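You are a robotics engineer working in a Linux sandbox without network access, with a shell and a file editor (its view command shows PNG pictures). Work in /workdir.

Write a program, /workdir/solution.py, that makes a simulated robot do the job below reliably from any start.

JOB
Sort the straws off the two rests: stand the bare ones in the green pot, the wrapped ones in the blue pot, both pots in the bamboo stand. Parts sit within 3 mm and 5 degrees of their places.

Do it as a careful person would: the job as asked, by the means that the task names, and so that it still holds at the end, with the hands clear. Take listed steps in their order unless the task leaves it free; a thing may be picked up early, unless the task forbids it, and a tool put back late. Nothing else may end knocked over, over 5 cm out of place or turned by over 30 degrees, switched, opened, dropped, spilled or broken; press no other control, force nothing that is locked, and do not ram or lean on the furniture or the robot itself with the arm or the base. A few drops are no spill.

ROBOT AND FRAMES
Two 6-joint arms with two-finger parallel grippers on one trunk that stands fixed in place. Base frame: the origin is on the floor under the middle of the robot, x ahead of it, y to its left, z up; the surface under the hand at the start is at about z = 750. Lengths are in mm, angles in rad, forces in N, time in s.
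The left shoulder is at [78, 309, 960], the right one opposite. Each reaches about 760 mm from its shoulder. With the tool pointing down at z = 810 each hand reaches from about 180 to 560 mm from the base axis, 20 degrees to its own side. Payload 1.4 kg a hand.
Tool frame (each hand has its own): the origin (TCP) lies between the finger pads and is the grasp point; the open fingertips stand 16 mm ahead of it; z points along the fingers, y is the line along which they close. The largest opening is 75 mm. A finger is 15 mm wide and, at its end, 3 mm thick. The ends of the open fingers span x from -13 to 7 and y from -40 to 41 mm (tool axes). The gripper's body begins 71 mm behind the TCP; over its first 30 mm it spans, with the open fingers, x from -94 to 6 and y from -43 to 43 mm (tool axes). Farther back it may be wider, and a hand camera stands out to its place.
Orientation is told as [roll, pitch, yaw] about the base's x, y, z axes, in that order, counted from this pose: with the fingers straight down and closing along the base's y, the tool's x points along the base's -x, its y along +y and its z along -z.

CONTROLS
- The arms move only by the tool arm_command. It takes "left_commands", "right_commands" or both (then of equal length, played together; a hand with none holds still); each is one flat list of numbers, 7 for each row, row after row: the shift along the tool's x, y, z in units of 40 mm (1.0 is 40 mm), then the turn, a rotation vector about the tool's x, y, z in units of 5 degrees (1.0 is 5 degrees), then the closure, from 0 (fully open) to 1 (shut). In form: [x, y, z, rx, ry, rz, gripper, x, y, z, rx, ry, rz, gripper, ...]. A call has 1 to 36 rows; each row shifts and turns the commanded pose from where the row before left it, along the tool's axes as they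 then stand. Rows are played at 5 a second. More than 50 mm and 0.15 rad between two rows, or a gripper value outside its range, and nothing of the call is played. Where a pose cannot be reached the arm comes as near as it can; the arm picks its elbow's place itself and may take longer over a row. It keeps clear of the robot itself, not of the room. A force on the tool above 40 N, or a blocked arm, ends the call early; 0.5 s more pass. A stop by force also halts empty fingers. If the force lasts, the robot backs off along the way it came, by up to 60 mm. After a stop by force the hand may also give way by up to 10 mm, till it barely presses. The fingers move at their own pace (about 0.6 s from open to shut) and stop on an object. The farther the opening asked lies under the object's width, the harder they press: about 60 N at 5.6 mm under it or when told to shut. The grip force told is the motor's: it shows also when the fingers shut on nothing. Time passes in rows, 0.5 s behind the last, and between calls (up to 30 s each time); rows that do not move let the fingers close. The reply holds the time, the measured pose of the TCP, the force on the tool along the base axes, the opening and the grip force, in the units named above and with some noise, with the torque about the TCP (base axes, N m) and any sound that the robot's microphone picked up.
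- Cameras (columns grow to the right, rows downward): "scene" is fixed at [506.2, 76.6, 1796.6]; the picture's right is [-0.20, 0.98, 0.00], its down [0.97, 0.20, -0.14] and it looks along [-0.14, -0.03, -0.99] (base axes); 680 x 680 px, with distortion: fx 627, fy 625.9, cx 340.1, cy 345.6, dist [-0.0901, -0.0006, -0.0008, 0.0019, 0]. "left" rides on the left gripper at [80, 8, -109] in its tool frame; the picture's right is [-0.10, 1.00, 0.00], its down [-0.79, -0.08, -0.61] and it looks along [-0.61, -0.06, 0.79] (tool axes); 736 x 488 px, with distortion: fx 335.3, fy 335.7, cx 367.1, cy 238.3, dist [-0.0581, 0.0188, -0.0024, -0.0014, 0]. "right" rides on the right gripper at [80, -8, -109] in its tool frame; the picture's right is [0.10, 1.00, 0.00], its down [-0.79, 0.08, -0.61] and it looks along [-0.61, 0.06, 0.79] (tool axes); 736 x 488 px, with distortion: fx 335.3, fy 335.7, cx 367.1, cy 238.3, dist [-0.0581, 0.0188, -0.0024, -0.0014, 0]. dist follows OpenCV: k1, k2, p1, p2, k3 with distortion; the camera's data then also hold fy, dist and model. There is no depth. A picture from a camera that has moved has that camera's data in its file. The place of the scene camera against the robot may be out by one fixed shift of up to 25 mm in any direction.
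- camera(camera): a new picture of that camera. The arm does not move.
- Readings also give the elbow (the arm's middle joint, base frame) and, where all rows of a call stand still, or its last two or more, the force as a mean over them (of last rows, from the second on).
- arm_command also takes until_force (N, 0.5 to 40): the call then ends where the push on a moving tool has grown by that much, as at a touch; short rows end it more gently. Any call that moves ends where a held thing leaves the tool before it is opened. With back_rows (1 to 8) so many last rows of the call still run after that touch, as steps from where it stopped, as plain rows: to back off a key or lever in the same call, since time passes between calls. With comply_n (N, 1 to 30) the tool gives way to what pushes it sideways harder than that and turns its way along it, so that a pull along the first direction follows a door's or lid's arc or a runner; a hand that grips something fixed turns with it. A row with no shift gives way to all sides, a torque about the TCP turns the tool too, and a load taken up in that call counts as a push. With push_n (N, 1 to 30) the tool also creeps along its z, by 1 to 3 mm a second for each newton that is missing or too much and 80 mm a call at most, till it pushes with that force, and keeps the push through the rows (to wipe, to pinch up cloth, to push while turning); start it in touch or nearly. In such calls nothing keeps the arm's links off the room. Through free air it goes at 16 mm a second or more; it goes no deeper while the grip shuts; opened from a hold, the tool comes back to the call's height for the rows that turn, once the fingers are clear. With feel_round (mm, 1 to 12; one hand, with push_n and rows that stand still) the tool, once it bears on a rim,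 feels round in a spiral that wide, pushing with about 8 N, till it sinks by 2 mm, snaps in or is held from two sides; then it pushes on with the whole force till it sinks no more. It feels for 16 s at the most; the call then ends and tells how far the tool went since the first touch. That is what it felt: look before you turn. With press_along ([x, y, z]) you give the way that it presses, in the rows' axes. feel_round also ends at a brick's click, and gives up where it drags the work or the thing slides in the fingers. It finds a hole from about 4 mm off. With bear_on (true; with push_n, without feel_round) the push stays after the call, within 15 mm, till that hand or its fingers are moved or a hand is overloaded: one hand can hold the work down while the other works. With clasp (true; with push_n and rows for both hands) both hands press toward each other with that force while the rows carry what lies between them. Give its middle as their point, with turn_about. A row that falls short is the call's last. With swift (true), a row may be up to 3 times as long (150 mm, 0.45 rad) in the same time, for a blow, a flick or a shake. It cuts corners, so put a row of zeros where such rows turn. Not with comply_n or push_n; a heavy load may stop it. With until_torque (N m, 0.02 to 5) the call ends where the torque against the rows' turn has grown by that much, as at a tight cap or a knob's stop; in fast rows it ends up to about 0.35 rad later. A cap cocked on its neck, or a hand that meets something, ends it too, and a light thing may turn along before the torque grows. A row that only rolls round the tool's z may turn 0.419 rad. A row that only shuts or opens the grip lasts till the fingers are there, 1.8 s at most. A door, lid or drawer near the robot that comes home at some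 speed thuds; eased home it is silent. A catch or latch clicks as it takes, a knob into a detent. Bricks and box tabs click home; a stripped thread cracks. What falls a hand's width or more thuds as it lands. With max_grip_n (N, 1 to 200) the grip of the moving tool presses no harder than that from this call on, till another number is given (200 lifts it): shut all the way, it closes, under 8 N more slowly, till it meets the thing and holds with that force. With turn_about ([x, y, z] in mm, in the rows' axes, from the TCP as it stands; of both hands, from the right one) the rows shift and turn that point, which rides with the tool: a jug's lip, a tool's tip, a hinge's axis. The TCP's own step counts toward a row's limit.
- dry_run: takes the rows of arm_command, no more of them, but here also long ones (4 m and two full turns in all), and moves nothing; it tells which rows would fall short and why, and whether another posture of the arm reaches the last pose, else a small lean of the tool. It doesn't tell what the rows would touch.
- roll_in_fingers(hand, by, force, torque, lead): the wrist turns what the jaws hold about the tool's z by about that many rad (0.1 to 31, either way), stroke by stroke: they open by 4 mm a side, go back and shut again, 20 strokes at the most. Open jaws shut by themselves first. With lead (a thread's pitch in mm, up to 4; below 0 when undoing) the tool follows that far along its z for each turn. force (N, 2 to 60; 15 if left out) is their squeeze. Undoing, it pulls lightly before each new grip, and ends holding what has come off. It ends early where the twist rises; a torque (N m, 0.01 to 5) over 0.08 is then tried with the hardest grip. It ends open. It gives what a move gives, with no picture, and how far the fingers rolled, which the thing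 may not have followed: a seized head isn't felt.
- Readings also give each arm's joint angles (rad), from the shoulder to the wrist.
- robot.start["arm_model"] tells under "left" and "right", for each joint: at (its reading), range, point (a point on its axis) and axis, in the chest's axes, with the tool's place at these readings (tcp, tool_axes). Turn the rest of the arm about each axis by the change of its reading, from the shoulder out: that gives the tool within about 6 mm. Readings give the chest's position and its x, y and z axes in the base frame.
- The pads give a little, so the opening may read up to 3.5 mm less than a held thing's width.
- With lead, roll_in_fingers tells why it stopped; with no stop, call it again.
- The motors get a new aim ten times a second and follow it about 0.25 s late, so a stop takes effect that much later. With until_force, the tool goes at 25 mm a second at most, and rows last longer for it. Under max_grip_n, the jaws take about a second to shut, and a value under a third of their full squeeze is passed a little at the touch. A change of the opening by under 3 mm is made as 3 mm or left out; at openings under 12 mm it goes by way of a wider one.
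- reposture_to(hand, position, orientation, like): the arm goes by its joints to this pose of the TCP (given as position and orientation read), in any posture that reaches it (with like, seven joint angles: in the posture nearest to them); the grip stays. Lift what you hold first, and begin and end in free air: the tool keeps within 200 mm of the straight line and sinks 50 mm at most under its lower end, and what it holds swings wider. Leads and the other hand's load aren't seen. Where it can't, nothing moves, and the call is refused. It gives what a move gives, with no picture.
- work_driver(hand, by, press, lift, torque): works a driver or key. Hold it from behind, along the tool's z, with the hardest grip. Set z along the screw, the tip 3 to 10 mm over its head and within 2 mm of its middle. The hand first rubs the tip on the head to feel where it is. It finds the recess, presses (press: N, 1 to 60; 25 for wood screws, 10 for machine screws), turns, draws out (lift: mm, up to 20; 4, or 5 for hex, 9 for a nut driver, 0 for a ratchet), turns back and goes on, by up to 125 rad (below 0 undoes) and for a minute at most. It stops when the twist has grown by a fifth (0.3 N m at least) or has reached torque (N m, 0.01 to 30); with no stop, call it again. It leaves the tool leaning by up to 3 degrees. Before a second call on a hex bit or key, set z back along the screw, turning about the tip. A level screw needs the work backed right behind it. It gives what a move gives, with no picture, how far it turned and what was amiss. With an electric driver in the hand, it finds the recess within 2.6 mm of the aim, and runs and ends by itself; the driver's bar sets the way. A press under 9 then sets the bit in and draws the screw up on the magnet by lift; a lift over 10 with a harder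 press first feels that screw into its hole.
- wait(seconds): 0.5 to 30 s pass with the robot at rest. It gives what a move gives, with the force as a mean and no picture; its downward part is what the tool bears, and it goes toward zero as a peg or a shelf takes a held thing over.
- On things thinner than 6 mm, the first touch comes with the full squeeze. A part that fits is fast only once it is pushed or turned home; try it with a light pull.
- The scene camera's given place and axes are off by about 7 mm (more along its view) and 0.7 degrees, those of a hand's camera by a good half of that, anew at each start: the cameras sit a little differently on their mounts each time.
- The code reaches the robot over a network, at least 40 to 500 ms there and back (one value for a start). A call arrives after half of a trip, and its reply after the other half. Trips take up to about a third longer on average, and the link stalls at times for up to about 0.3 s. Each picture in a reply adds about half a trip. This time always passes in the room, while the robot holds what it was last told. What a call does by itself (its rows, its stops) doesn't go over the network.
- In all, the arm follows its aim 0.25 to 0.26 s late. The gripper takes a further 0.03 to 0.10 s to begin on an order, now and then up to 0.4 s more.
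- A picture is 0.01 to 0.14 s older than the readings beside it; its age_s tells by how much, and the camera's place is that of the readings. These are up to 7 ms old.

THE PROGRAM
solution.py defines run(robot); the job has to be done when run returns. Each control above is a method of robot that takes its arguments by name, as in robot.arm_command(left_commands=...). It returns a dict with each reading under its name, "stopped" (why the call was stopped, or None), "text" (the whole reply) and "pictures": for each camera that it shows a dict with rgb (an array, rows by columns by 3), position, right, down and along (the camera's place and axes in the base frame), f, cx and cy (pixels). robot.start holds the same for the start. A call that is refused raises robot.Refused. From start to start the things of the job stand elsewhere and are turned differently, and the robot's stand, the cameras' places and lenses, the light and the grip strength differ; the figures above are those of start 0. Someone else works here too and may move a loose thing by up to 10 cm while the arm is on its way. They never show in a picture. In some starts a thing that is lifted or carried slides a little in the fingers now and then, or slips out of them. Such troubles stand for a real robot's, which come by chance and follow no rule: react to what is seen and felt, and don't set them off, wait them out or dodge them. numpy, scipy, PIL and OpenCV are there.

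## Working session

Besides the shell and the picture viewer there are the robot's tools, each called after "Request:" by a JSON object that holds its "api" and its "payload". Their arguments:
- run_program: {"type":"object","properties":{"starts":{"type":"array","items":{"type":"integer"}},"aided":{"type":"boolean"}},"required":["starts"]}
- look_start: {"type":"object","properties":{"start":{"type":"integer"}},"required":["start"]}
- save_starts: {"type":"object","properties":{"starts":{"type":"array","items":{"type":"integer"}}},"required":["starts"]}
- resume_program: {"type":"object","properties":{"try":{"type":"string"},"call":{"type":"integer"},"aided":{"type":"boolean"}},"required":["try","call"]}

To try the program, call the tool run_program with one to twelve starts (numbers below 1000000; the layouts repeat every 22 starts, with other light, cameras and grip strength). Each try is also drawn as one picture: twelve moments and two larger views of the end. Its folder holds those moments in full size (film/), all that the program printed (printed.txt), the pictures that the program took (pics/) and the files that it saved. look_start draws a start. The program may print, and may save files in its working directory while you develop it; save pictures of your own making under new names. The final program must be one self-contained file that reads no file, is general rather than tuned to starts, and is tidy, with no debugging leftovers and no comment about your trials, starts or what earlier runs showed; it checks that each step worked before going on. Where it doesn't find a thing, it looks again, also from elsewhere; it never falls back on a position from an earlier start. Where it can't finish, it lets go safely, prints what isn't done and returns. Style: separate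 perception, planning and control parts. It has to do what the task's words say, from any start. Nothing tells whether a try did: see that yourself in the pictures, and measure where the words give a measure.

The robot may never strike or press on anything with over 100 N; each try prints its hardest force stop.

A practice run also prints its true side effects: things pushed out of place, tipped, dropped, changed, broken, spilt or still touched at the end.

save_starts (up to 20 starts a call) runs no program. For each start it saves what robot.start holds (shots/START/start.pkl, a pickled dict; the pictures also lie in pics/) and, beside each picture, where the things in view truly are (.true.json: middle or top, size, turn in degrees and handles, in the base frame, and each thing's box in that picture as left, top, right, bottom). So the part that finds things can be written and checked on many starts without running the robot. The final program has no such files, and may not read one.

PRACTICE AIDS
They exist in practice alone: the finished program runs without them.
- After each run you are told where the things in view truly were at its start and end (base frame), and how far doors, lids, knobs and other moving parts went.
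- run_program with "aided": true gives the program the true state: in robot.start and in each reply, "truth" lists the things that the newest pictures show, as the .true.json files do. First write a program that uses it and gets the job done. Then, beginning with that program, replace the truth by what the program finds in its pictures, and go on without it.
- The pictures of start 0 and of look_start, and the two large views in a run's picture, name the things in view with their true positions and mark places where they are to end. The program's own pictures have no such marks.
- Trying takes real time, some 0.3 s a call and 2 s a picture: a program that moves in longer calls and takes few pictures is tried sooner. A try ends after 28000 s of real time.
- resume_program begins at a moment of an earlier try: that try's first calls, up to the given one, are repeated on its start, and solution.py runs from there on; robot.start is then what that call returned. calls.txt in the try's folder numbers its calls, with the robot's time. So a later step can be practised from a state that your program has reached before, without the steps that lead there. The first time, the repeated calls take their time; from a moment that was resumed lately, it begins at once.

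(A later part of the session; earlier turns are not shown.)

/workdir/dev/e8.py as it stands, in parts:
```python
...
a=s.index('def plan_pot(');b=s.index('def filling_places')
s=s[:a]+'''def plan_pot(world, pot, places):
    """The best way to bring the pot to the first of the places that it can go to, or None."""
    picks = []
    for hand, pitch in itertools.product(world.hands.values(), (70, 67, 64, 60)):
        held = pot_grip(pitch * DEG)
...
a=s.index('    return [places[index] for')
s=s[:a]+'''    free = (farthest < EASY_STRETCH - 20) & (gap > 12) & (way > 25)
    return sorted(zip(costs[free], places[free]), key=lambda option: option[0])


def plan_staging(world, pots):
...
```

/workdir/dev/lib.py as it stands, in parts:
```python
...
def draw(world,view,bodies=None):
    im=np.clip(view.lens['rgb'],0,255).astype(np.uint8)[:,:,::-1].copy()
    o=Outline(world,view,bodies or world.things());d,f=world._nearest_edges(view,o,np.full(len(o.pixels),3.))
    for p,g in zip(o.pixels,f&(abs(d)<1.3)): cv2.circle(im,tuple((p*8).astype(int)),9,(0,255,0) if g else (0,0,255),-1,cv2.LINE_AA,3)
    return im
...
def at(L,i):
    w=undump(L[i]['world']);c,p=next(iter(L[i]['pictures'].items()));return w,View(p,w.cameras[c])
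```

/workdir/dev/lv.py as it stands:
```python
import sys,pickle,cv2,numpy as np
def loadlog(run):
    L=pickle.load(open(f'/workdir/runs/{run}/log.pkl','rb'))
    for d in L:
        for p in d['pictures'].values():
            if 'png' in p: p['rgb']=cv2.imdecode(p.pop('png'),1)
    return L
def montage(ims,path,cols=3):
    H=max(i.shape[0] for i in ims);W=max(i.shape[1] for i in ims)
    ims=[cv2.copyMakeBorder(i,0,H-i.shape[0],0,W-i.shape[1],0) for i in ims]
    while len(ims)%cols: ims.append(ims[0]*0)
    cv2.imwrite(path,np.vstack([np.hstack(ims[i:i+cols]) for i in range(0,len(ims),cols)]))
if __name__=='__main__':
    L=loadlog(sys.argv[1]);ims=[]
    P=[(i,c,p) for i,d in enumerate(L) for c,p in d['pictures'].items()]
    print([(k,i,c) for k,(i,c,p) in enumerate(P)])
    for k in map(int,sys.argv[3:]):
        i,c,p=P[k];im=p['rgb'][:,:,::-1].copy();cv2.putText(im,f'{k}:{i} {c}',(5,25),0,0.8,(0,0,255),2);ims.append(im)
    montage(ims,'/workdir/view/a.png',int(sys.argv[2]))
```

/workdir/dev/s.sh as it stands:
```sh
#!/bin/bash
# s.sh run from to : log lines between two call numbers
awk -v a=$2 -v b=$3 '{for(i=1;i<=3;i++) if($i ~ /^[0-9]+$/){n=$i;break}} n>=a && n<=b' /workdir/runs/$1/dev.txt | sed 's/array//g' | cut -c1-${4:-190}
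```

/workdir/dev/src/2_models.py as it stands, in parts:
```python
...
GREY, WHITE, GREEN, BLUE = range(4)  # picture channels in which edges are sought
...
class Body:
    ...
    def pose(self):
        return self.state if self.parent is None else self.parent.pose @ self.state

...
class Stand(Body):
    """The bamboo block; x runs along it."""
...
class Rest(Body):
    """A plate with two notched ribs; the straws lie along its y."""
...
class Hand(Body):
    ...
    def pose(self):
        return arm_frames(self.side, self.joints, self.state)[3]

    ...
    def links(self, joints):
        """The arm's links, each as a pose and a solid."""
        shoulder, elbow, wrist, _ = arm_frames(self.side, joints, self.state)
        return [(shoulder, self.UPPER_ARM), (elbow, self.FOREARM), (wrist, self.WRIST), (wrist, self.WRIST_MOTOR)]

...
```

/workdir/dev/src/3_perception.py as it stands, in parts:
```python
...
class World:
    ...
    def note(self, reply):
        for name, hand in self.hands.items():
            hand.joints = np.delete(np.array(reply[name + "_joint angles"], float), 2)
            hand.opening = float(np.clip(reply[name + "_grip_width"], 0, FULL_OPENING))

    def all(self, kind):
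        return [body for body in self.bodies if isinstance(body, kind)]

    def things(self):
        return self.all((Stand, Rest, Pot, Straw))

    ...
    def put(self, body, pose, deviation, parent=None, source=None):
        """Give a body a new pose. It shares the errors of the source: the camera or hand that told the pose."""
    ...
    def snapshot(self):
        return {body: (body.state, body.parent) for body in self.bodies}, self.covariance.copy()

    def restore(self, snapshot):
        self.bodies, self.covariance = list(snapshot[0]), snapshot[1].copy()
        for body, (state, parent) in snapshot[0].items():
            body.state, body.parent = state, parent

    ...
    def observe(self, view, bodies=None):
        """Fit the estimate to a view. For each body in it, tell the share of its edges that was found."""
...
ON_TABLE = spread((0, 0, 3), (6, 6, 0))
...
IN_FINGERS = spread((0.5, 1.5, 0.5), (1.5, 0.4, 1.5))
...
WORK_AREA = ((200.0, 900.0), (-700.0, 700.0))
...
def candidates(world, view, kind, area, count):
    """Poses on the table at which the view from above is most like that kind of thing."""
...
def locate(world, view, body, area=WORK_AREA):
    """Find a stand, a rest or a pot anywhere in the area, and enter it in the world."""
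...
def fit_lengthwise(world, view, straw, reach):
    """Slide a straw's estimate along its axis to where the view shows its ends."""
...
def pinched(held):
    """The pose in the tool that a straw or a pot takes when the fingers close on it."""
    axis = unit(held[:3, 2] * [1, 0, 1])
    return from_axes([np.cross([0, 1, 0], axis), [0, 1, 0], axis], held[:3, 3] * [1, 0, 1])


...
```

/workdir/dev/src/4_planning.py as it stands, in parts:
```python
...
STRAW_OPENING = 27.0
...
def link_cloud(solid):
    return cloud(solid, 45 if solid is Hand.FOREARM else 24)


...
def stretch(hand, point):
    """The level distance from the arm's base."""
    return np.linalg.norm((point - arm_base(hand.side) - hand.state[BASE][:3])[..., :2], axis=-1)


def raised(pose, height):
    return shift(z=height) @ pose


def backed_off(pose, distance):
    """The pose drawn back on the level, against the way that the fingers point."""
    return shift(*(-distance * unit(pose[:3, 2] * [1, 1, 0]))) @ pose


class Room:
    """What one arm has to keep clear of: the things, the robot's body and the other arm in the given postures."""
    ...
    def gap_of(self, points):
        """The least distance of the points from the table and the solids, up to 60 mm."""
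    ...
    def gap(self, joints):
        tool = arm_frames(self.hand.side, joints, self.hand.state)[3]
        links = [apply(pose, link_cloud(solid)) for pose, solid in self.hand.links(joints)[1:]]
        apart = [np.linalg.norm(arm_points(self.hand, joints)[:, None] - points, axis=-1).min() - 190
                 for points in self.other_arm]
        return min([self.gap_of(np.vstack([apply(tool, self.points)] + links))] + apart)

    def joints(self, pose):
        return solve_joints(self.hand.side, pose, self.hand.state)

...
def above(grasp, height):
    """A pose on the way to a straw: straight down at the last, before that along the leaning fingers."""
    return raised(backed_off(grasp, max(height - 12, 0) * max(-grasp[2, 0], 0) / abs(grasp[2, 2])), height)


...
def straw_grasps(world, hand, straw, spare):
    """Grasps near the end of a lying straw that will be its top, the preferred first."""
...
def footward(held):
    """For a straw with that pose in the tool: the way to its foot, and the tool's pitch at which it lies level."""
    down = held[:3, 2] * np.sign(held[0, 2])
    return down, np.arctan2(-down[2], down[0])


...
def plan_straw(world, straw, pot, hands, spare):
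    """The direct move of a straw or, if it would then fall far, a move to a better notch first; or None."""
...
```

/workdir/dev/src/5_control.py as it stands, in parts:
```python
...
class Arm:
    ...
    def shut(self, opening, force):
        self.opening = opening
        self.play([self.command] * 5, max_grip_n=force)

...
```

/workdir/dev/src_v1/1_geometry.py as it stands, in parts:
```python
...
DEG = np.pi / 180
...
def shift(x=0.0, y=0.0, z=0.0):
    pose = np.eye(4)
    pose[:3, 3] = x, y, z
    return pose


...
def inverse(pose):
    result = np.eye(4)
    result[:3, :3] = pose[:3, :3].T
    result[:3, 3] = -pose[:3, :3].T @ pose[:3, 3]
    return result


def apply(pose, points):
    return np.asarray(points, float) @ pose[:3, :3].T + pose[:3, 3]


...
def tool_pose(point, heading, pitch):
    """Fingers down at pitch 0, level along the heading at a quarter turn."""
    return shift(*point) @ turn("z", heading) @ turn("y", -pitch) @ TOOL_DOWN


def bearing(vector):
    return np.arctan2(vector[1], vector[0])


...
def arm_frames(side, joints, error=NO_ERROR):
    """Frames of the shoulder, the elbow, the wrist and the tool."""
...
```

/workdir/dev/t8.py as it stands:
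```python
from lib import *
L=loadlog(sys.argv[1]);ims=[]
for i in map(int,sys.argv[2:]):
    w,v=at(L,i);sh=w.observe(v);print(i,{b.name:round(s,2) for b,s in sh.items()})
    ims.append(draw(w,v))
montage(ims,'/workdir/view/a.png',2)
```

```bash
cd /workdir; cat runs/009_start39/printed.txt; dev/s.sh 009_start39 0 900 150 | grep -v '^  [0-9]* \(left\|right\) \*.*_pot=[01].[0-9]* lean' | grep -v 'shut' | head -120
```

```text
Trouble: the bare straw is not where it was
Trouble: the bare straw is not where it was
Trouble: the bare straw is not where it was
Trouble: the right arm has no free way
Trouble: the right arm has no free way
Trouble: the right arm has no free way
Trouble: the right arm has no free way
Trouble: the right arm has no free way
Not done: a bare straw is not in its pot; a bare straw is not in its pot; the blue pot is not in the stand; the result could not be checked.
  found stand [ 444.4 -142.2  750. ]
  found rest [527.1  98.8 750. ]
  found rest [ 474.  -435.4  750. ]
  found pot [641.9 -88.3 750. ]
  found pot [ 605.1 -200.4  750. ]
SORT 33 right bare straw drop 38  t=12
  36 right rest=1.00 bare_straw=1.00 true-est [-6.5 -5.4 -0.5] tilt 90/90.0
SORT 52 right bare straw drop 38  t=14
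  54 right rest=1.00 bare_straw=1.00 true-est [ 1.9 -1.2 -0.4] tilt 90/90.0
  66 left *bare_straw=1.00 green_pot=0.97 bare_straw=0.42 lean 7.3 true-est [-0.  -4.3  2.1] tilt 6/5.6 true-est [-1.  -2.3 -0.2] tilt 0/0.0
SORT 68 right bare straw drop 44  t=16
  70 right rest=1.00 bare_straw=1.00 true-est [-7.2 -4.9 -0.4] tilt 90/90.0
SORT 83 left bare straw drop 56  t=17
  86 left rest=1.00 bare_straw=1.00 true-est [-0.2 -3.4 -0.8] tilt 90/90.0
SORT 104 left bare straw drop 56  t=19
  106 left rest=1.00 bare_straw=1.00 true-est [-8.4 -3.2 -0.7] tilt 90/90.0
  113 left *bare_straw=0.91 lean 15.4 true-est [-7.6 -4.1  0.6] tilt 89/89.3
SORT 117 left bare straw drop 50 relay t=22
  119 left rest=1.00 bare_straw=0.94 true-est [ 5.4 -2.8 -0.7] tilt 90/90.0
  126 left *bare_straw=0.88 lean 20.4 true-est [ 6.7 -4.2  2.3] tilt 90/89.4
SORT 130 left bare straw drop 50 relay t=23
  132 left rest=1.00 bare_straw=0.91 true-est [-4.  -2.4  0.2] tilt 90/90.0
  140 left rest=1.00 *bare_straw=0.96 lean 25.1 true-est [-3.8 -2.6  2.1] tilt 90/89.2
SORT 145 left bare straw drop 50  t=25
  147 left rest=1.00 bare_straw=1.00 true-est [-2.6 -2.6 -0.8] tilt 90/90.0
STOCK 160
  cands False [('5.4', ([500., 314.])), ('4.6', ([484., 272.])), ('3.5', ([478., 326.]))]
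  stray 168 bare straw [499.8 319.7 740.7] False true-est [-6.8 -3.7 12.3] tilt 90/88.8
  stray 173 bare straw [479.5 279.8 742.5] False true-est [-0.5 -2.8 10.5] tilt 90/88.6
  stray 178 bare straw [509.4 319.8 740.2] False true-est [-16.4  -3.8  12.8] tilt 90/88.8
  cands False [('10.5', ([518., 212.])), ('9.6', ([496., 326.])), ('9.5', ([478., 284.]))]
  stray 185 bare straw [518.1 210.1 756.3] True true-est [-39.1  66.9  -3.3] tilt 90/89.5
  stray 190 bare straw [510.3 319.8 739.6] False true-est [-17.3  -3.8  13.4] tilt 90/89.0
  stray 195 bare straw [479.8 279.6 741.6] False true-est [-0.8 -2.6 11.4] tilt 90/88.7
  cands False [('14.1', ([808.,  78.])), ('14.0', ([ 390., -108.])), ('11.7', ([ 418., -292.]))]
  stray 202 bare straw [808.2  73.9 752.4] False true-est [-195.2 -251.9   97.6] tilt 19/89.8
  stray 207 bare straw [ 390.  -146.8  758.1] True true-est [223.  -31.2  91.9] tilt 19/89.2
  stray 212 bare straw [ 444.9 -297.9  760.1] True true-est [171.1 105.9  88.9] tilt 20/89.8
  cands True [('7.9', ([ 486., -450.])), ('7.9', ([ 442., -366.])), ('1.0', ([ 352., -390.]))]
  stray 217 wrapped straw [ 486.5 -450.8  761.8] True true-est [-2.5  3.8 10.2] tilt 90/88.6
  stray 222 wrapped straw [ 459.4 -352.3  772.3] True true-est [-4.4 -6.7 -0.3] tilt 90/89.8
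  stock 7 {False: 0, True: 0}
SORT 222 right bare straw drop 50  t=51
  225 right bare_straw=0.00 true-est [166.4 102.9  89.1] tilt 20/89.8
TROUBLE 226 the bare straw is not where it was
RECOVER 226
STOCK 226
  cands False [('0.6', ([502., 318.])), ('0.6', ([858., 330.])), ('0.5', ([ 898., -428.]))]
  cands False [('10.3', ([506., 216.])), ('8.1', ([480., 288.])), ('6.0', ([488., 330.]))]
  stray 236 bare straw [526.2 216.5 755. ] False true-est [-47.2  60.5  -2. ] tilt 90/90.0
  stray 241 bare straw [480.2 283.6 741.2] False true-est [-1.2 -6.6 11.8] tilt 90/88.7
  stray 246 bare straw [505.5 323.3 740.3] False true-est [-12.5  -7.3  12.7] tilt 90/89.0
  cands False [('13.6', ([ 392., -126.])), ('10.0', ([ 420., -290.])), ('7.0', ([526., 214.]))]
  stray 254 bare straw [ 391.8 -122.9  754. ] True true-est [221.2 -55.1  96. ] tilt 19/89.3
  stray 259 bare straw [ 442.6 -295.1  760.2] True true-est [173.4 103.1  88.8] tilt 20/89.8
  stray 264 bare straw [526.1 213.6 757.3] False true-est [-47.1  63.4  -4.3] tilt 90/88.8
  cands True [('0.0', ([490., 282.])), ('0.0', ([518.,  76.])), ('0.0', ([ 518., -498.]))]
  stock 7 {False: 0, True: 0}
SORT 264 right bare straw drop 50  t=70
  267 right bare_straw=0.00 true-est [173.4 103.1  88.8] tilt 20/89.8
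TROUBLE 268 the bare straw is not where it was
RECOVER 268
STOCK 268
  cands False [('0.5', ([504., -78.])), ('0.5', ([532., 218.])), ('0.5', ([776., 398.]))]
  cands True [('0.0', ([ 518., -498.])), ('0.0', ([ 440., -294.])), ('0.0', ([510.,  76.]))]
  stock 7 {False: 0, True: 0}
SORT 271 right bare straw drop 50  t=79
  274 right bare_straw=0.10 bare_straw=0.00 true-est [173.3 103.   88.8] tilt 20/89.8
TROUBLE 275 the bare straw is not where it was
RECOVER 275
RECOVER 277
STOCK 277
  cands False [('0.6', ([440., 290.])), ('0.4', ([428., 128.])), ('0.4', ([858., 404.]))]
  cands True [('0.2', ([460., 284.])), ('0.0', ([ 518., -498.])), ('0.0', ([530., 170.]))]
  stock 7 {False: 0, True: 0}
SORT 278 right wrapped straw drop 50  t=85
  281 right wrapped_straw=1.00 true-est [-3.5 -6.5 -1.5] tilt 90/89.9
  289 left *wrapped_straw=0.67 blue_pot=0.96 bare_straw=0.00 bare_straw=0.14 lean 9.0 true-est [ 0.  -8.6  0.8] tilt 6/5.7 true-est [-0.4 -7.9 -0.2] t
  292 left *wrapped_straw=1.00 blue_pot=0.96 bare_straw=0.00 bare_straw=0.14 lean 9.3 true-est [-0.1 -9.2  0.9] tilt 6/5.9 true-est [-0.4 -7.9 -0.2] t
SORT 294 right wrapped straw drop 44  t=87
  296 right wrapped_straw=1.00 bare_straw=0.00 true-est [-4.1 -6.4 -1.4] tilt 90/89.7
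  309 left *wrapped_straw=0.71 blue_pot=0.96 bare_straw=0.00 bare_straw=0.18 lean 9.5 true-est [-0.  -9.  -1.2] tilt 7/5.8 true-est [-0.4 -8.3 -0.2] t
  312 left *wrapped_straw=1.00 blue_pot=0.96 bare_straw=0.00 bare_straw=0.22 lean 9.3 true-est [-1.3 -8.9 -1.4] tilt 7/5.8 true-est [-0.4 -8.3 -0.2] t
SORT 314 right wrapped straw drop 62  t=89
  316 right rest=1.00 wrapped_straw=1.00 bare_straw=0.00 true-est [ 1.8 -3.4 -0.7] tilt 90/90.0
  324 right rest=0.53 *wrapped_straw=1.00 lean 19.5 true-est [-4.1 -7.6 -0.6] tilt 90/90.0
SORT 329 right wrapped straw drop 62  t=91
  331 right rest=0.91 wrapped_straw=1.00 true-est [-3.5 -6.6  0.2] tilt 90/90.0
  338 right rest=0.73 *wrapped_straw=1.00 lean 20.1 true-est [-5.6 -8.6  0.8] tilt 90/89.9
SORT 342 left wrapped straw drop 56 relay t=96
  345 left rest=1.00 wrapped_straw=1.00 true-est [ 6.9 -8.4 -0.8] tilt 90/89.9
   # 357 None ['heard: thud']
SORT 358 left wrapped straw drop 56 relay t=99
  360 left rest=1.00 wrapped_straw=1.00 true-est [-7.5 -8.5 -0.8] tilt 90/89.8
  367 left rest=1.00 *wrapped_straw=1.00 lean 34.8 true-est [ 2.5 -8.1  0.5] tilt 90/89.9
SORT 372 left wrapped straw drop 56  t=101
  374 left rest=1.00 wrapped_straw=1.00 true-est [ 1.5 -8.7  0.2] tilt 90/90.0
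SORT 387 right wrapped straw drop 62  t=102
  390 right rest=0.85 wrapped_straw=1.00 true-est [-5.  -8.1  0.2] tilt 90/90.0
  399 left *wrapped_straw=0.92 blue_pot=0.90 bare_straw=0.18 bare_straw=0.14 lean 12.2 true-est [ -0.7 -11.3  -2.7] tilt 4/3.6 true-est [-0.7 -9.9 -0.
  402 left *wrapped_straw=1.00 blue_pot=0.88 bare_straw=0.18 bare_straw=0.14 lean 12.5 true-est [ -0.9 -11.9  -2.6] tilt 6/5.8 true-est [ -0.7 -10.   
STOCK 404
  cands False [('0.9', ([590.,  10.])), ('0.7', ([576., 220.])), ('0.6', ([ 338., -444.]))]
  cands False [('9.2', ([520., 218.])), ('7.8', ([476., 290.])), ('7.6', ([432., 136.]))]
  stray 414 bare straw [531.2 215.6 757.5] False true-est [-52.2  61.4  -4.5] tilt 90/88.7
  stray 419 bare straw [475.7 284.1 742.1] False true-est [ 3.3 -7.1 10.9] tilt 90/88.7
  stray 424 bare straw [434.3 124.8 789.1] True true-est [ 44.7 152.2 -36.1] tilt 90/88.8
  cands True [('0.0', ([648., -36.])), ('0.0', ([670., -46.])), ('0.0', ([648., -70.]))]
  stock 2 {False: 0, True: 0}
POT 424 green pot right [ 447.1 -185.6  758. ]
  427 right green_pot=1.00 true-est [-2.6 -9.1 -0.2] tilt 0/0.0
  429 right green_pot=1.00 true-est [-2.5 -9.1 -0.2] tilt 0/0.0
  439 left *green_pot=0.79 stand=1.00 bare_straw=0.00 true-est [-2.1 -7.7  1.4] tilt 1/1.4
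  443 left stand=0.99 *green_pot=0.74 bare_straw=0.00 true-est [-2.2 -7.2  0.2] tilt 1/0.3
  446 left stand=0.99 *green_pot=0.77 bare_straw=0.00 true-est [-1.7 -6.8 -0.4] tilt 1/1.1
  449 left stand=1.00 *green_pot=0.79 bare_straw=0.00 true-est [-1.9 -7.  -1. ] tilt 0/0.5
  452 right green_pot=1.00 true-est [-1.3 -6.9 -0.5] tilt 0/0.5
  453 left bare_straw=0.08 green_pot=0.90 true-est [-1.8 -6.7 -0.6] tilt 0/0.4
TROUBLE 453 the right arm has no free way
RECOVER 453
```

```bash
cd /workdir; cat runs/009_start35/printed.txt; dev/s.sh 009_start35 0 900 130 | grep -v '^  [0-9]* \(left\|right\) \*.*_pot=[01].[0-9]* lean' | grep -v 'shut\|cands' | head -110
```

```text
Trouble: there is no place for the bare straw
Trouble: there is no place for the bare straw
Trouble: there is no place for the bare straw
Trouble: there is no place for the wrapped straw
Trouble: the right arm has no free way
Trouble: the right arm has no free way
Trouble: the right arm has no free way
Trouble: the right arm has no free way
Trouble: the right arm has no free way
Not done: the blue pot is not in the stand; the result could not be checked.
  found stand [495.9 -20.7 750. ]
  found rest [ 551.1 -331.3  750. ]
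  found rest [521.4 256.9 750. ]
  found pot [693.1  17.3 750. ]
  found pot [ 706.7 -127.4  750. ]
POT 33 green pot right [ 630. -120.  750.]
  36 right green_pot=1.00 true-est [-3.7 -1.3 -0.2] tilt 0/0.0
  38 right green_pot=0.98 true-est [-3.9 -1.5 -0.2] tilt 0/0.0
  50 left *green_pot=1.00 stand=1.00 true-est [-4.  -1.3  0.1] tilt 0/0.3
  55 left *green_pot=1.00 stand=1.00 true-est [-4.1 -1.1  0. ] tilt 0/0.5
  62 left *green_pot=1.00 stand=1.00 true-est [-4.5 -0.8 -0.4] tilt 0/0.5
  65 right green_pot=1.00 true-est [-3.4 -1.1 -0.5] tilt 0/0.1
  66 left green_pot=0.99 true-est [-3.7 -1.4 -0.4] tilt 0/0.0
  placed [-1.3  0.4  0.2]
SORT 67 left bare straw drop 56  t=17
  70 left rest=1.00 bare_straw=1.00 true-est [-1.9 -2.2 -0.7] tilt 90/90.0
SORT 83 left bare straw drop 50  t=18
  85 left rest=1.00 bare_straw=1.00 true-est [-9.9 -2.1 -0.6] tilt 90/90.0
  96 right green_pot=1.00 *bare_straw=1.00 lean 20.8 true-est [-2.1 -2.7  0.8] tilt 6/7.9 true-est [-2.7 -2.7 -0.6] tilt 0/0.2
SORT 98 left bare straw drop 56  t=20
  100 left rest=1.00 bare_straw=1.00 true-est [ 4.5 -2.2 -0.4] tilt 90/90.0
SORT 113 left bare straw drop 56  t=22
  115 left rest=1.00 bare_straw=1.00 true-est [-5.9 -2.3 -0.6] tilt 90/90.0
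SORT 128 right bare straw drop 56 relay t=26
  131 right rest=1.00 bare_straw=0.94 true-est [-10.5  -0.4  -0.5] tilt 90/90.0
TROUBLE 136 there is no place for the bare straw
RECOVER 136
STOCK 136
  stock 8 {False: 0, True: 0}
SORT 148 right bare straw drop 56 relay t=38
  150 right rest=1.00 bare_straw=0.94 true-est [-0.9 -2.  -0.5] tilt 90/90.0
TROUBLE 155 there is no place for the bare straw
RECOVER 155
STOCK 155
  stock 7 {False: 0, True: 0}
SORT 167 right bare straw drop 56 relay t=47
  169 right rest=1.00 bare_straw=0.97 true-est [-11.   -0.7  -0.4] tilt 90/90.0
TROUBLE 174 there is no place for the bare straw
RECOVER 174
STOCK 174
  stock 6 {False: 0, True: 0}
STOCK 186
  stock 5 {False: 0, True: 0}
SORT 189 left wrapped straw drop 62  t=64
  192 left rest=1.00 wrapped_straw=1.00 true-est [ 2.6 -3.2 -0.6] tilt 90/90.0
SORT 205 left wrapped straw drop 62  t=65
  207 left rest=1.00 wrapped_straw=1.00 true-est [-6.8 -3.1 -0.8] tilt 90/89.9
SORT 221 right wrapped straw drop 62 relay t=69
  224 right rest=1.00 wrapped_straw=1.00 true-est [-1.2 -1.7 -0.7] tilt 90/89.9
  231 right rest=0.81 *wrapped_straw=1.00 lean 34.7 true-est [-5.  -1.6  0.6] tilt 90/89.6
SORT 236 right wrapped straw drop 62  t=71
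  238 right rest=1.00 wrapped_straw=1.00 true-est [-4.7 -1.   0.2] tilt 90/90.0
SORT 252 right wrapped straw drop 62 relay t=75
  254 right rest=1.00 wrapped_straw=1.00 true-est [ 2.9 -2.5 -0.6] tilt 90/90.0
  266 right *wrapped_straw=1.00 lean 15.3 true-est [-4.4 -1.4 -1.1] tilt 90/90.0
TROUBLE 266 there is no place for the wrapped straw
RECOVER 266
STOCK 267
  stock 2 {False: 0, True: 0}
   # 278 None ['heard: thud']
SORT 279 right wrapped straw drop 62 relay t=84
  282 right rest=1.00 wrapped_straw=1.00 true-est [ 4.1 -4.2 -1. ] tilt 90/90.0
  289 right rest=1.00 *wrapped_straw=1.00 lean 15.7 true-est [-4.4 -1.8  0.1] tilt 89/89.2
SORT 293 right wrapped straw drop 62  t=87
  295 right rest=1.00 wrapped_straw=1.00 true-est [-3.5 -2.2  0.2] tilt 90/90.0
STOCK 309
  stock 0 {False: 0, True: 0}
POT 312 green pot right [498.2 -89.9 758. ]
  315 right green_pot=1.00 true-est [-3.1 -3.3 -0.4] tilt 0/0.0
  317 right green_pot=0.98 true-est [-3.1 -3.3 -0.4] tilt 0/0.0
  327 left stand=0.99 *green_pot=0.76 true-est [-3.3 -3.5 -1. ] tilt 0/0.5
  331 left stand=0.99 *green_pot=0.81 true-est [-2.6 -2.7 -1.5] tilt 1/0.4
  334 left stand=0.99 *green_pot=0.81 true-est [-2.5 -2.1 -1.3] tilt 0/0.1
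  337 left stand=0.98 *green_pot=0.76 true-est [-3.1 -2.1 -0.9] tilt 0/0.1
  340 right green_pot=1.00 true-est [-3.3 -2.7 -0.3] tilt 0/0.2
  341 left green_pot=0.93 true-est [-2.9 -2.4 -0.3] tilt 0/0.1
TROUBLE 341 the right arm has no free way
RECOVER 341
STOCK 341
TROUBLE 341 the right arm has no free way
RECOVER 341
STOCK 341
TROUBLE 341 the right arm has no free way
RECOVER 341
STOCK 341
TROUBLE 341 the right arm has no free way
RECOVER 341
TROUBLE 342 the right arm has no free way
cpu 106 calls 342
```

```bash
cd /workdir/dev; cat > t14.py <<'E'
from lib import *
for run,i in (('009_start35',341),('009_start39',453)):
    L=loadlog(run);w,v=at(L,i);w.observe(v);w.note(L[i-2]) if 'left_joint angles' in L[i-2] else None
    h=w.hands['right'];print(run,h.place,h.joints,h.pose[:3,2],'left',w.hands['left'].place)
    for b in w.things(): print('  ',b.name,b.place)
    room=Room(w,h,75,other_postures=[w.hands['left'].joints])
    print('gap',room.gap(h.joints))
    def detail(j):
        tool=arm_frames(h.side,j,h.state)[3]
        return [round(room.gap_of(apply(tool,room.points)),1)]+[round(room.gap_of(apply(p,link_cloud(s))),1) for p,s in h.links(j)[1:]]
    print(detail(h.joints))
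    for back in (0,20,40):
      for rise in (0,20,50,90,150):
        j=room.joints(raised(backed_off(h.pose,back),rise));print(back,rise,None if j is None else (j,detail(j)))
E
python t14.py
```

```text
009_start35 [ 440.04 -117.38  883.48] [ 0.44  0.18  2.58 -0.8   1.54 -0.06] [ 0.84  0.4  -0.38] left [384.76 150.08 962.7 ]
   stand [497.59 -27.63 750.  ]
   rest [ 546.34 -334.72  750.  ]
   rest [524.43 252.82 750.  ]
   blue pot [694.4   11.98 750.  ]
   green pot [498.87 -89.66 758.11]
gap 18.448745374877436
[np.float64(18.4), np.float64(32.9), 60.0, 60.0]
0 0 (array([ 0.44,  0.18,  2.58, -0.8 ,  1.54, -0.06]), [np.float64(18.4), np.float64(32.9), 60.0, 60.0])
0 20 (array([ 0.44,  0.1 ,  2.55, -0.69,  1.54, -0.06]), [np.float64(17.4), np.float64(32.5), 60.0, 60.0])
0 50 (array([ 0.44, -0.  ,  2.5 , -0.53,  1.54, -0.06]), [np.float64(6.3), np.float64(32.9), 60.0, 60.0])
0 90 (array([ 0.44, -0.11,  2.41, -0.34,  1.54, -0.06]), [np.float64(10.0), np.float64(46.7), 60.0, 60.0])
0 150 (array([ 0.43, -0.2 ,  2.23, -0.07,  1.54, -0.06]), [np.float64(59.0), 60.0, 60.0, 60.0])
20 0 (array([ 0.44,  0.12,  2.66, -0.82,  1.54, -0.06]), [np.float64(33.3), np.float64(17.0), np.float64(58.0), 60.0])
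20 20 (array([ 0.44,  0.03,  2.63, -0.7 ,  1.54, -0.06]), [np.float64(32.5), np.float64(18.4), np.float64(58.0), 60.0])
20 50 (array([ 0.44, -0.08,  2.57, -0.53,  1.54, -0.06]), [np.float64(21.4), np.float64(22.6), np.float64(58.0), 60.0])
20 90 (array([ 0.44, -0.19,  2.47, -0.32,  1.54, -0.06]), [np.float64(24.0), np.float64(39.4), np.float64(58.0), 60.0])
20 150 (array([ 0.43, -0.28,  2.29, -0.05,  1.54, -0.06]), [np.float64(59.0), 60.0, 60.0, 60.0])
40 0 (array([ 0.44,  0.05,  2.74, -0.83,  1.54, -0.06]), [np.float64(51.2), np.float64(1.7), np.float64(40.8), 60.0])
40 20 (array([ 0.44, -0.05,  2.71, -0.7 ,  1.54, -0.06]), [np.float64(48.5), np.float64(6.5), np.float64(40.9), 60.0])
40 50 (array([ 0.44, -0.17,  2.64, -0.52,  1.54, -0.06]), [np.float64(36.6), np.float64(18.1), np.float64(41.0), 60.0])
40 90 (array([ 0.44, -0.28,  2.54, -0.3 ,  1.54, -0.06]), [np.float64(38.1), np.float64(35.2), np.float64(56.8), 60.0])
40 150 (array([ 0.43, -0.36,  2.34, -0.02,  1.54, -0.06]), [60.0, np.float64(57.9), 60.0, 60.0])
009_start39 [ 382.52 -168.16  880.59] [ 0.74  0.04  2.65 -0.48  2.49  0.48] [ 0.9  -0.25 -0.37] left [377.43  80.97 968.83]
   stand [ 446.13 -123.25  750.  ]
   rest [520.78 117.44 750.  ]
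   rest [ 481.22 -426.42  750.  ]
   blue pot [642.19 -75.7  750.  ]
   bare straw [ 443.56 -293.82  759.64]
   bare straw [435.56 124.46 787.23]
   green pot [ 447.22 -186.52  758.4 ]
gap 15.594155025062207
[np.float64(19.7), np.float64(15.6), np.float64(37.0), 60.0]
0 0 (array([ 0.74,  0.04,  2.65, -0.48,  2.49,  0.48]), [np.float64(19.7), np.float64(15.6), np.float64(37.0), 60.0])
0 20 (array([ 0.74, -0.04,  2.61, -0.36,  2.49,  0.48]), [np.float64(18.7), np.float64(20.9), np.float64(44.3), 60.0])
0 50 (array([ 0.74, -0.14,  2.55, -0.2 ,  2.49,  0.48]), [np.float64(7.8), np.float64(26.0), np.float64(46.2), 60.0])
0 90 (array([ 0.74, -0.23,  2.44, -0.  ,  2.49,  0.48]), [np.float64(9.1), np.float64(44.3), 60.0, 60.0])
0 150 (array([ 0.73, -0.3 ,  2.24,  0.26,  2.49,  0.47]), [np.float64(56.2), 60.0, 60.0, 60.0])
20 0 (array([ 0.81,  0.  ,  2.67, -0.4 ,  2.55,  0.56]), [np.float64(27.8), np.float64(14.8), np.float64(24.3), 60.0])
20 20 (array([ 0.81, -0.08,  2.63, -0.28,  2.55,  0.56]), [np.float64(27.8), np.float64(21.7), np.float64(44.3), 60.0])
20 50 (array([ 0.81, -0.18,  2.56, -0.11,  2.55,  0.55]), [np.float64(22.9), np.float64(25.1), np.float64(49.9), 60.0])
20 90 (array([ 0.81, -0.27,  2.45,  0.08,  2.54,  0.55]), [np.float64(23.1), np.float64(45.6), 60.0, 60.0])
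20 150 (array([ 0.8 , -0.33,  2.25,  0.35,  2.54,  0.55]), [np.float64(56.3), 60.0, 60.0, 60.0])
40 0 (array([ 0.89, -0.04,  2.68, -0.29,  2.6 ,  0.65]), [np.float64(8.6), np.float64(16.2), np.float64(24.7), 60.0])
40 20 (array([ 0.89, -0.12,  2.64, -0.17,  2.6 ,  0.65]), [np.float64(8.6), np.float64(21.5), np.float64(38.8), 60.0])
40 50 (array([ 0.88, -0.21,  2.57, -0.01,  2.6 ,  0.65]), [np.float64(8.6), np.float64(25.8), np.float64(58.7), 60.0])
40 90 (array([ 0.88, -0.3 ,  2.45,  0.19,  2.6 ,  0.65]), [np.float64(18.6), np.float64(47.5), 60.0, 60.0])
40 150 (array([ 0.88, -0.35,  2.25,  0.45,  2.6 ,  0.64]), [60.0, 60.0, 60.0, 60.0])
```

```bash
cd /workdir/dev; cat > t15.py <<'E'
from lib import *
for run,i,hn in (('009_start35',131,'right'),('009_start35',150,'right'),('009_start39',106,'left'),('009_start39',119,'left'),('009_start33',369,'right'),('009_start28',331,'right'),('009_start28',186,'right'),('009_start33',317,'right')):
    L=loadlog(run);w,v=at(L,i);w.observe(v)
    h=w.hands[hn]
    s=min(w.all(Straw),key=lambda s:abs(apply(inverse(h.pose),s.place)[1]));fit_lengthwise(w,v,s,20)
    pot=next(p for p in w.all(Pot) if p.colour==(BLUE if s.wrapped else GREEN))
    m=plan_straw(w,s,pot,[h],5)
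    print(run,i,s.name,s.place,'pot',pot.place,stretch(h,pot.place))
    if m is None: print('  none',len(list(straw_grasps(w,h,s,2.5))));continue
    held=inverse(m.grasp)@s.pose
    print('  drop',m.drop,'held',held[:3,3],footward(held)[1]/DEG,'berth',m.berth and m.berth[1][:3,3])
    k=next(k for k in range(i,i+20) if 'max_grip_n' in L[k]['args']);w.note(L[k])
    held2=pinched(inverse(h.pose)@s.pose);print('  real',held2[:3,3],footward(held2)[1]/DEG)
    if not m.berth: continue
    w.put(s,h.pose@held2,IN_FINGERS,h);room=Room(w,h,STRAW_OPENING)
    for hh in (held,held2):
      for way in (1,-1):
        target=m.berth[1]
        pose = tool_pose(np.zeros(3), bearing(way * target[:3, 2]), footward(hh)[1])
        pose = shift(*(target[:3, 3] - apply(pose, hh[:3, 3]))) @ pose
        js=[room.joints(p) for p in (pose,above(pose,12),above(pose,30),above(pose,60))]
        if js[0] is not None: print('   ',pose[:3,3],[None if j is None else round(room.gap(j),1) for j in js])
E
python t15.py
```

```text
009_start35 131 bare straw [ 538.54 -381.62  771.52] pot [ 627.35 -119.97  750.41] 593.9708177706375
  drop 56 held [41.5  -0.   -6.39] 15.000000000000005 berth [ 509.93 -376.83  771.8 ]
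  real [42.41  0.   -7.59] 14.747590143350688
    [ 551.1  -383.7   776.37] [np.float64(3.5), np.float64(10.7), np.float64(18.2), np.float64(44.9)]
    [ 552.29 -383.89  775.25] [np.float64(2.4), np.float64(10.8), np.float64(17.3), np.float64(43.8)]
009_start35 150 bare straw [ 548.91 -319.96  771.51] pot [ 627.89 -118.95  750.28] 594.5752452942589
  drop 56 held [41.5   0.   -6.39] 15.000000000000002 berth [ 510.37 -376.54  771.8 ]
  real [41.13  0.   -8.74] 15.147170383255187
    [ 551.55 -383.37  776.37] [np.float64(3.5), np.float64(10.7), np.float64(18.1), np.float64(44.8)]
    [ 551.79 -383.42  774.11] [np.float64(1.3), np.float64(10.4), np.float64(16.3), np.float64(42.5)]
009_start39 106 bare straw [522.39 128.2  771.69] pot [ 607.21 -195.07  750.  ] 736.5702653047242
  drop 50 held [41.5   0.   -6.39] 14.999999999999998 berth [492.32 189.7  771.8 ]
  real [43.05  0.   -7.63] 15.355834069657972
    [534.05 190.47 776.37] [np.float64(3.5), np.float64(10.5), np.float64(18.2), np.float64(45.0)]
    [535.85 190.5  775.84] [np.float64(3.0), np.float64(10.6), np.float64(17.8), np.float64(44.5)]
009_start39 119 bare straw [523.65  96.76 771.72] pot [ 607.22 -195.19  750.  ] 737.489412905462
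  drop 50 held [ 40.35   0.   -10.05] 20.000000000000004 berth [492.61 189.28 771.8 ]
  real [ 41.13   0.   -11.25] 20.076408897938652
    [533.95 190.05 776.16] [np.float64(3.2), np.float64(10.6), np.float64(17.9), np.float64(44.6)]
    [535.1  190.07 775.35] [np.float64(2.4), np.float64(10.8), np.float64(17.2), np.float64(43.8)]
009_start33 369 wrapped straw [ 525.08 -286.15  771.8 ] pot [620.02  58.78 750.  ] 675.1375590717411
  drop 62 held [ 76.99   0.   -23.39] 20.000000000000004 berth [ 524.97 -286.29  771.8 ]
  real [ 77.67  -0.   -24.87] 20.399133777691635
    [ 605.26 -283.22  776.16] [np.float64(3.2), np.float64(6.8), np.float64(20.0), np.float64(46.9)]
    [ 606.38 -283.18  775.56] [np.float64(2.6), np.float64(5.6), np.float64(19.5), np.float64(46.3)]
009_start28 331 wrapped straw [ 537.99 -529.16  772.64] pot [719.99  -0.61 750.19] 724.655552638767
  none 8
009_start28 186 bare straw [ 519.89 -502.83  771.56] pot [ 636.48 -131.03  750.3 ] 600.341679593786
  drop 44 held [41.5  -0.   -6.39] 14.999999999999998 berth [ 462.58 -423.87  771.8 ]
  real [42.77 -0.   -7.02] 15.06089923214734
    [ 502.11 -410.47  776.37] [np.float64(3.5), np.float64(10.7), np.float64(17.9), np.float64(44.5)]
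    [ 503.42 -410.02  776.14] [np.float64(3.3), np.float64(10.7), np.float64(17.7), np.float64(44.3)]
009_start33 317 wrapped straw [ 574.3  -348.07  772.69] pot [620.52  57.06 750.  ] 675.8024131457702
  drop 62 held [27.19  0.   -5.26] 20.000000000000004 berth [ 524.18 -287.57  771.8 ]
  real [27.79  0.   -5.42] 19.871755044858247
    [ 551.52 -286.59  776.16] [np.float64(3.2), np.float64(15.2), np.float64(33.2), np.float64(46.9)]
    [ 552.14 -286.57  776.15] [np.float64(3.2), np.float64(15.2), np.float64(33.2), np.float64(46.9)]
```

```bash
cd /workdir/dev; python - <<'E'
from lib import *
L=loadlog('009_start39')
print([(i,list(L[i]['pictures'])) for i in range(160,215) if L[i]['pictures']])
E
python t8.py 009_start39 163 165 167 182
```

```text
[(163, ['scene']), (165, ['left']), (167, ['left']), (170, ['left']), (172, ['left']), (175, ['left']), (177, ['left']), (180, ['left']), (182, ['left']), (184, ['left']), (187, ['left']), (189, ['left']), (192, ['left']), (194, ['left']), (197, ['left']), (199, ['left']), (201, ['left']), (204, ['right']), (206, ['right']), (209, ['right']), (211, ['right']), (214, ['right'])]
163 {'stand': np.float64(1.0), 'rest': np.float64(0.95), 'blue pot': np.float64(1.0), 'green pot': np.float64(0.94), 'wrapped straw': np.float64(1.0)}
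165 {'stand': np.float64(1.0), 'rest': np.float64(0.75), 'green pot': np.float64(1.0), 'wrapped straw': np.float64(1.0), 'bare straw': np.float64(0.8)}
167 {'rest': np.float64(1.0), 'wrapped straw': np.float64(0.93), 'bare straw': np.float64(0.73)}
182 {'stand': np.float64(0.99), 'rest': np.float64(0.91), 'wrapped straw': np.float64(1.0), 'bare straw': np.float64(0.61)}
```

View /workdir/view/a.png

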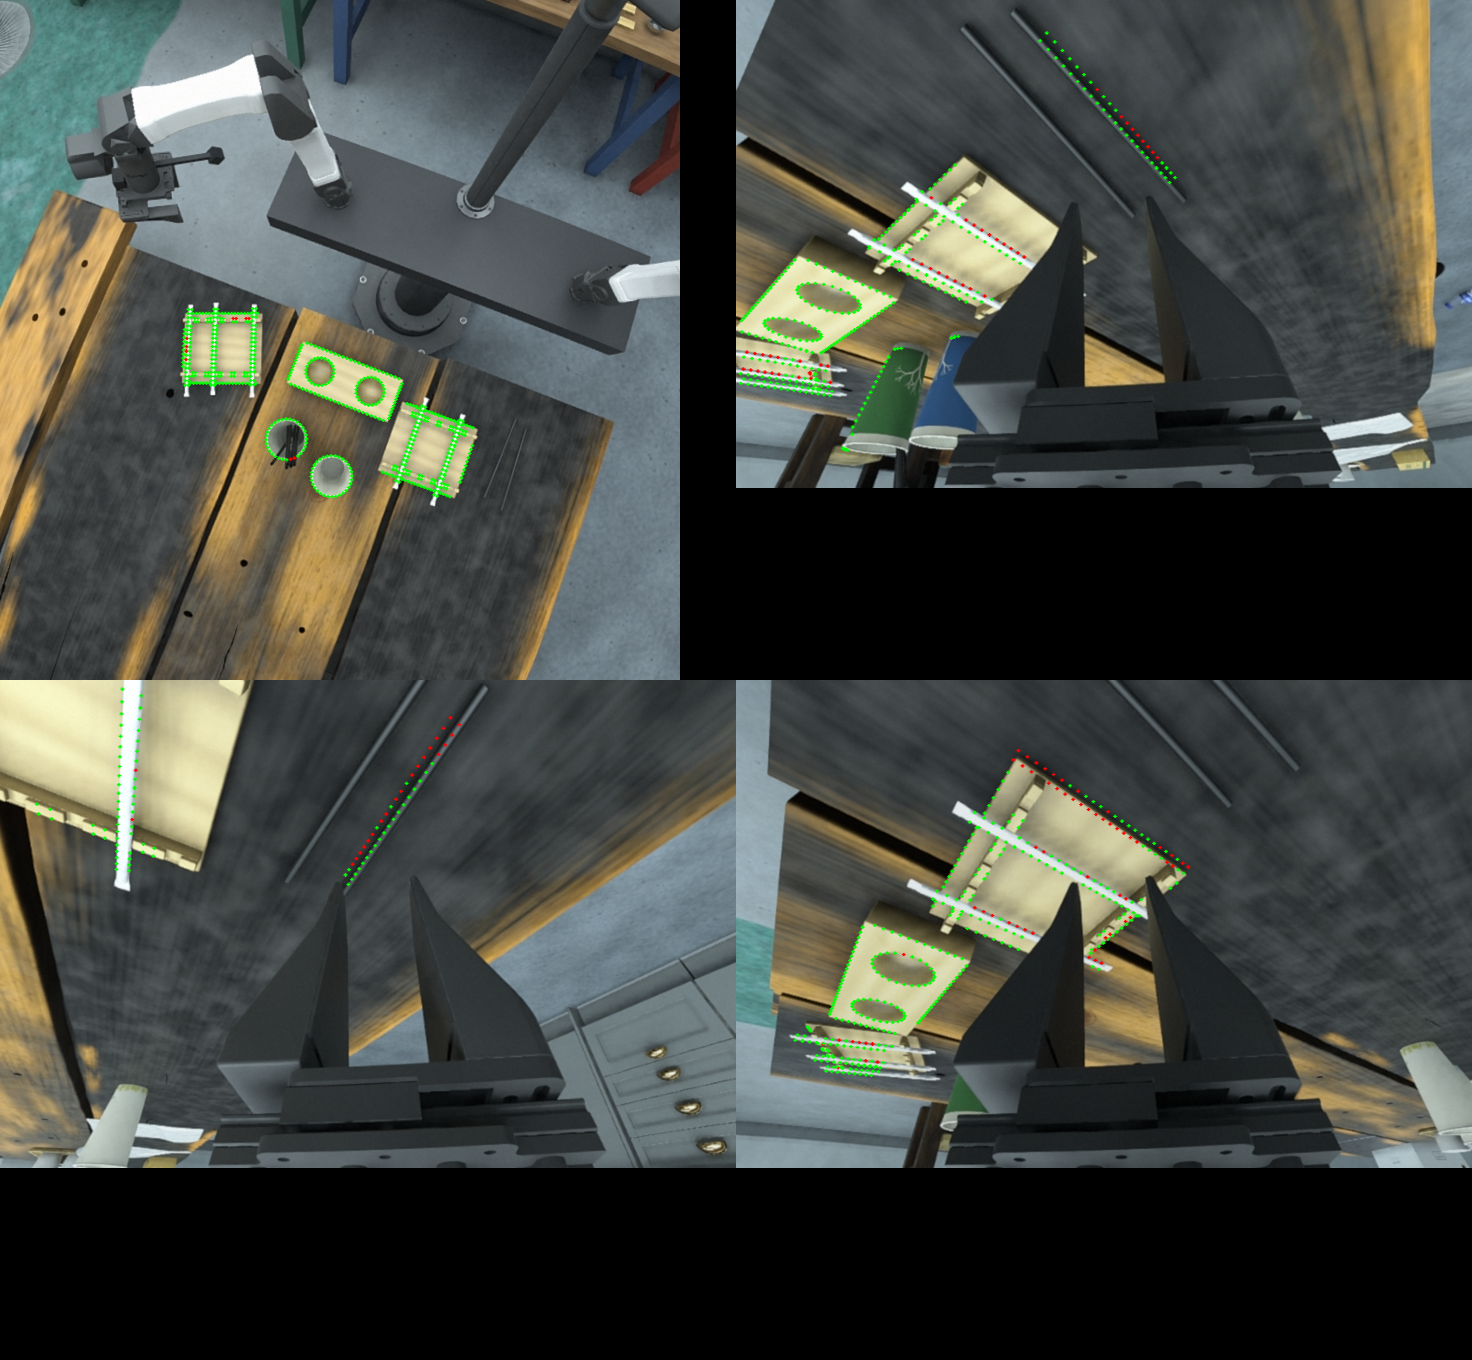

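```bash
cd /workdir/dev; cat > t16.py <<'E'
from lib import *
L=loadlog('009_start42');w,v=at(L,15);ims=[]
st=Stand('stand',None);locate(w,v,st)
for pose in candidates(w,v,Rest,WORK_AREA,5):
    b=w.snapshot();r=w.put(Rest('rest',None),pose,ON_TABLE,source=v.camera);sh=w.observe(v,[r]);print(pose[:2,3],bearing(pose[:3,0])/DEG,sh.values(),r.place);ims.append(draw(w,v));w.restore(b)
print([(t['name'],t['centre']) for t in L[15]['truth'] if 'straw' not in t['name'] or 'rest' in t['name']])
montage(ims[:2],'/workdir/view/a.png',2)
E
python t16.py
```

```text
[ 465. -455.] 80.0 dict_values([np.float64(1.0)]) [ 464.94 -456.28  750.  ]
[495.  122.5] 96.0 dict_values([np.float64(0.8617021276595744)]) [490.16 129.07 750.  ]
[897.5 -30. ] 92.0 dict_values([np.float64(0.16666666666666666)]) [897.5 -30.  750. ]
[852.5 -32.5] 92.0 dict_values([np.float64(0.11702127659574468)]) [852.5 -32.5 750. ]
[807.5 -32.5] 92.0 dict_values([np.float64(0.13829787234042554)]) [807.5 -32.5 750. ]
[('green paper pot', [623.0, -221.0, 824.0]), ('blue paper pot', [616.0, -109.0, 824.0]), ('straw rest', [453.0, -450.0, 761.0])]
```

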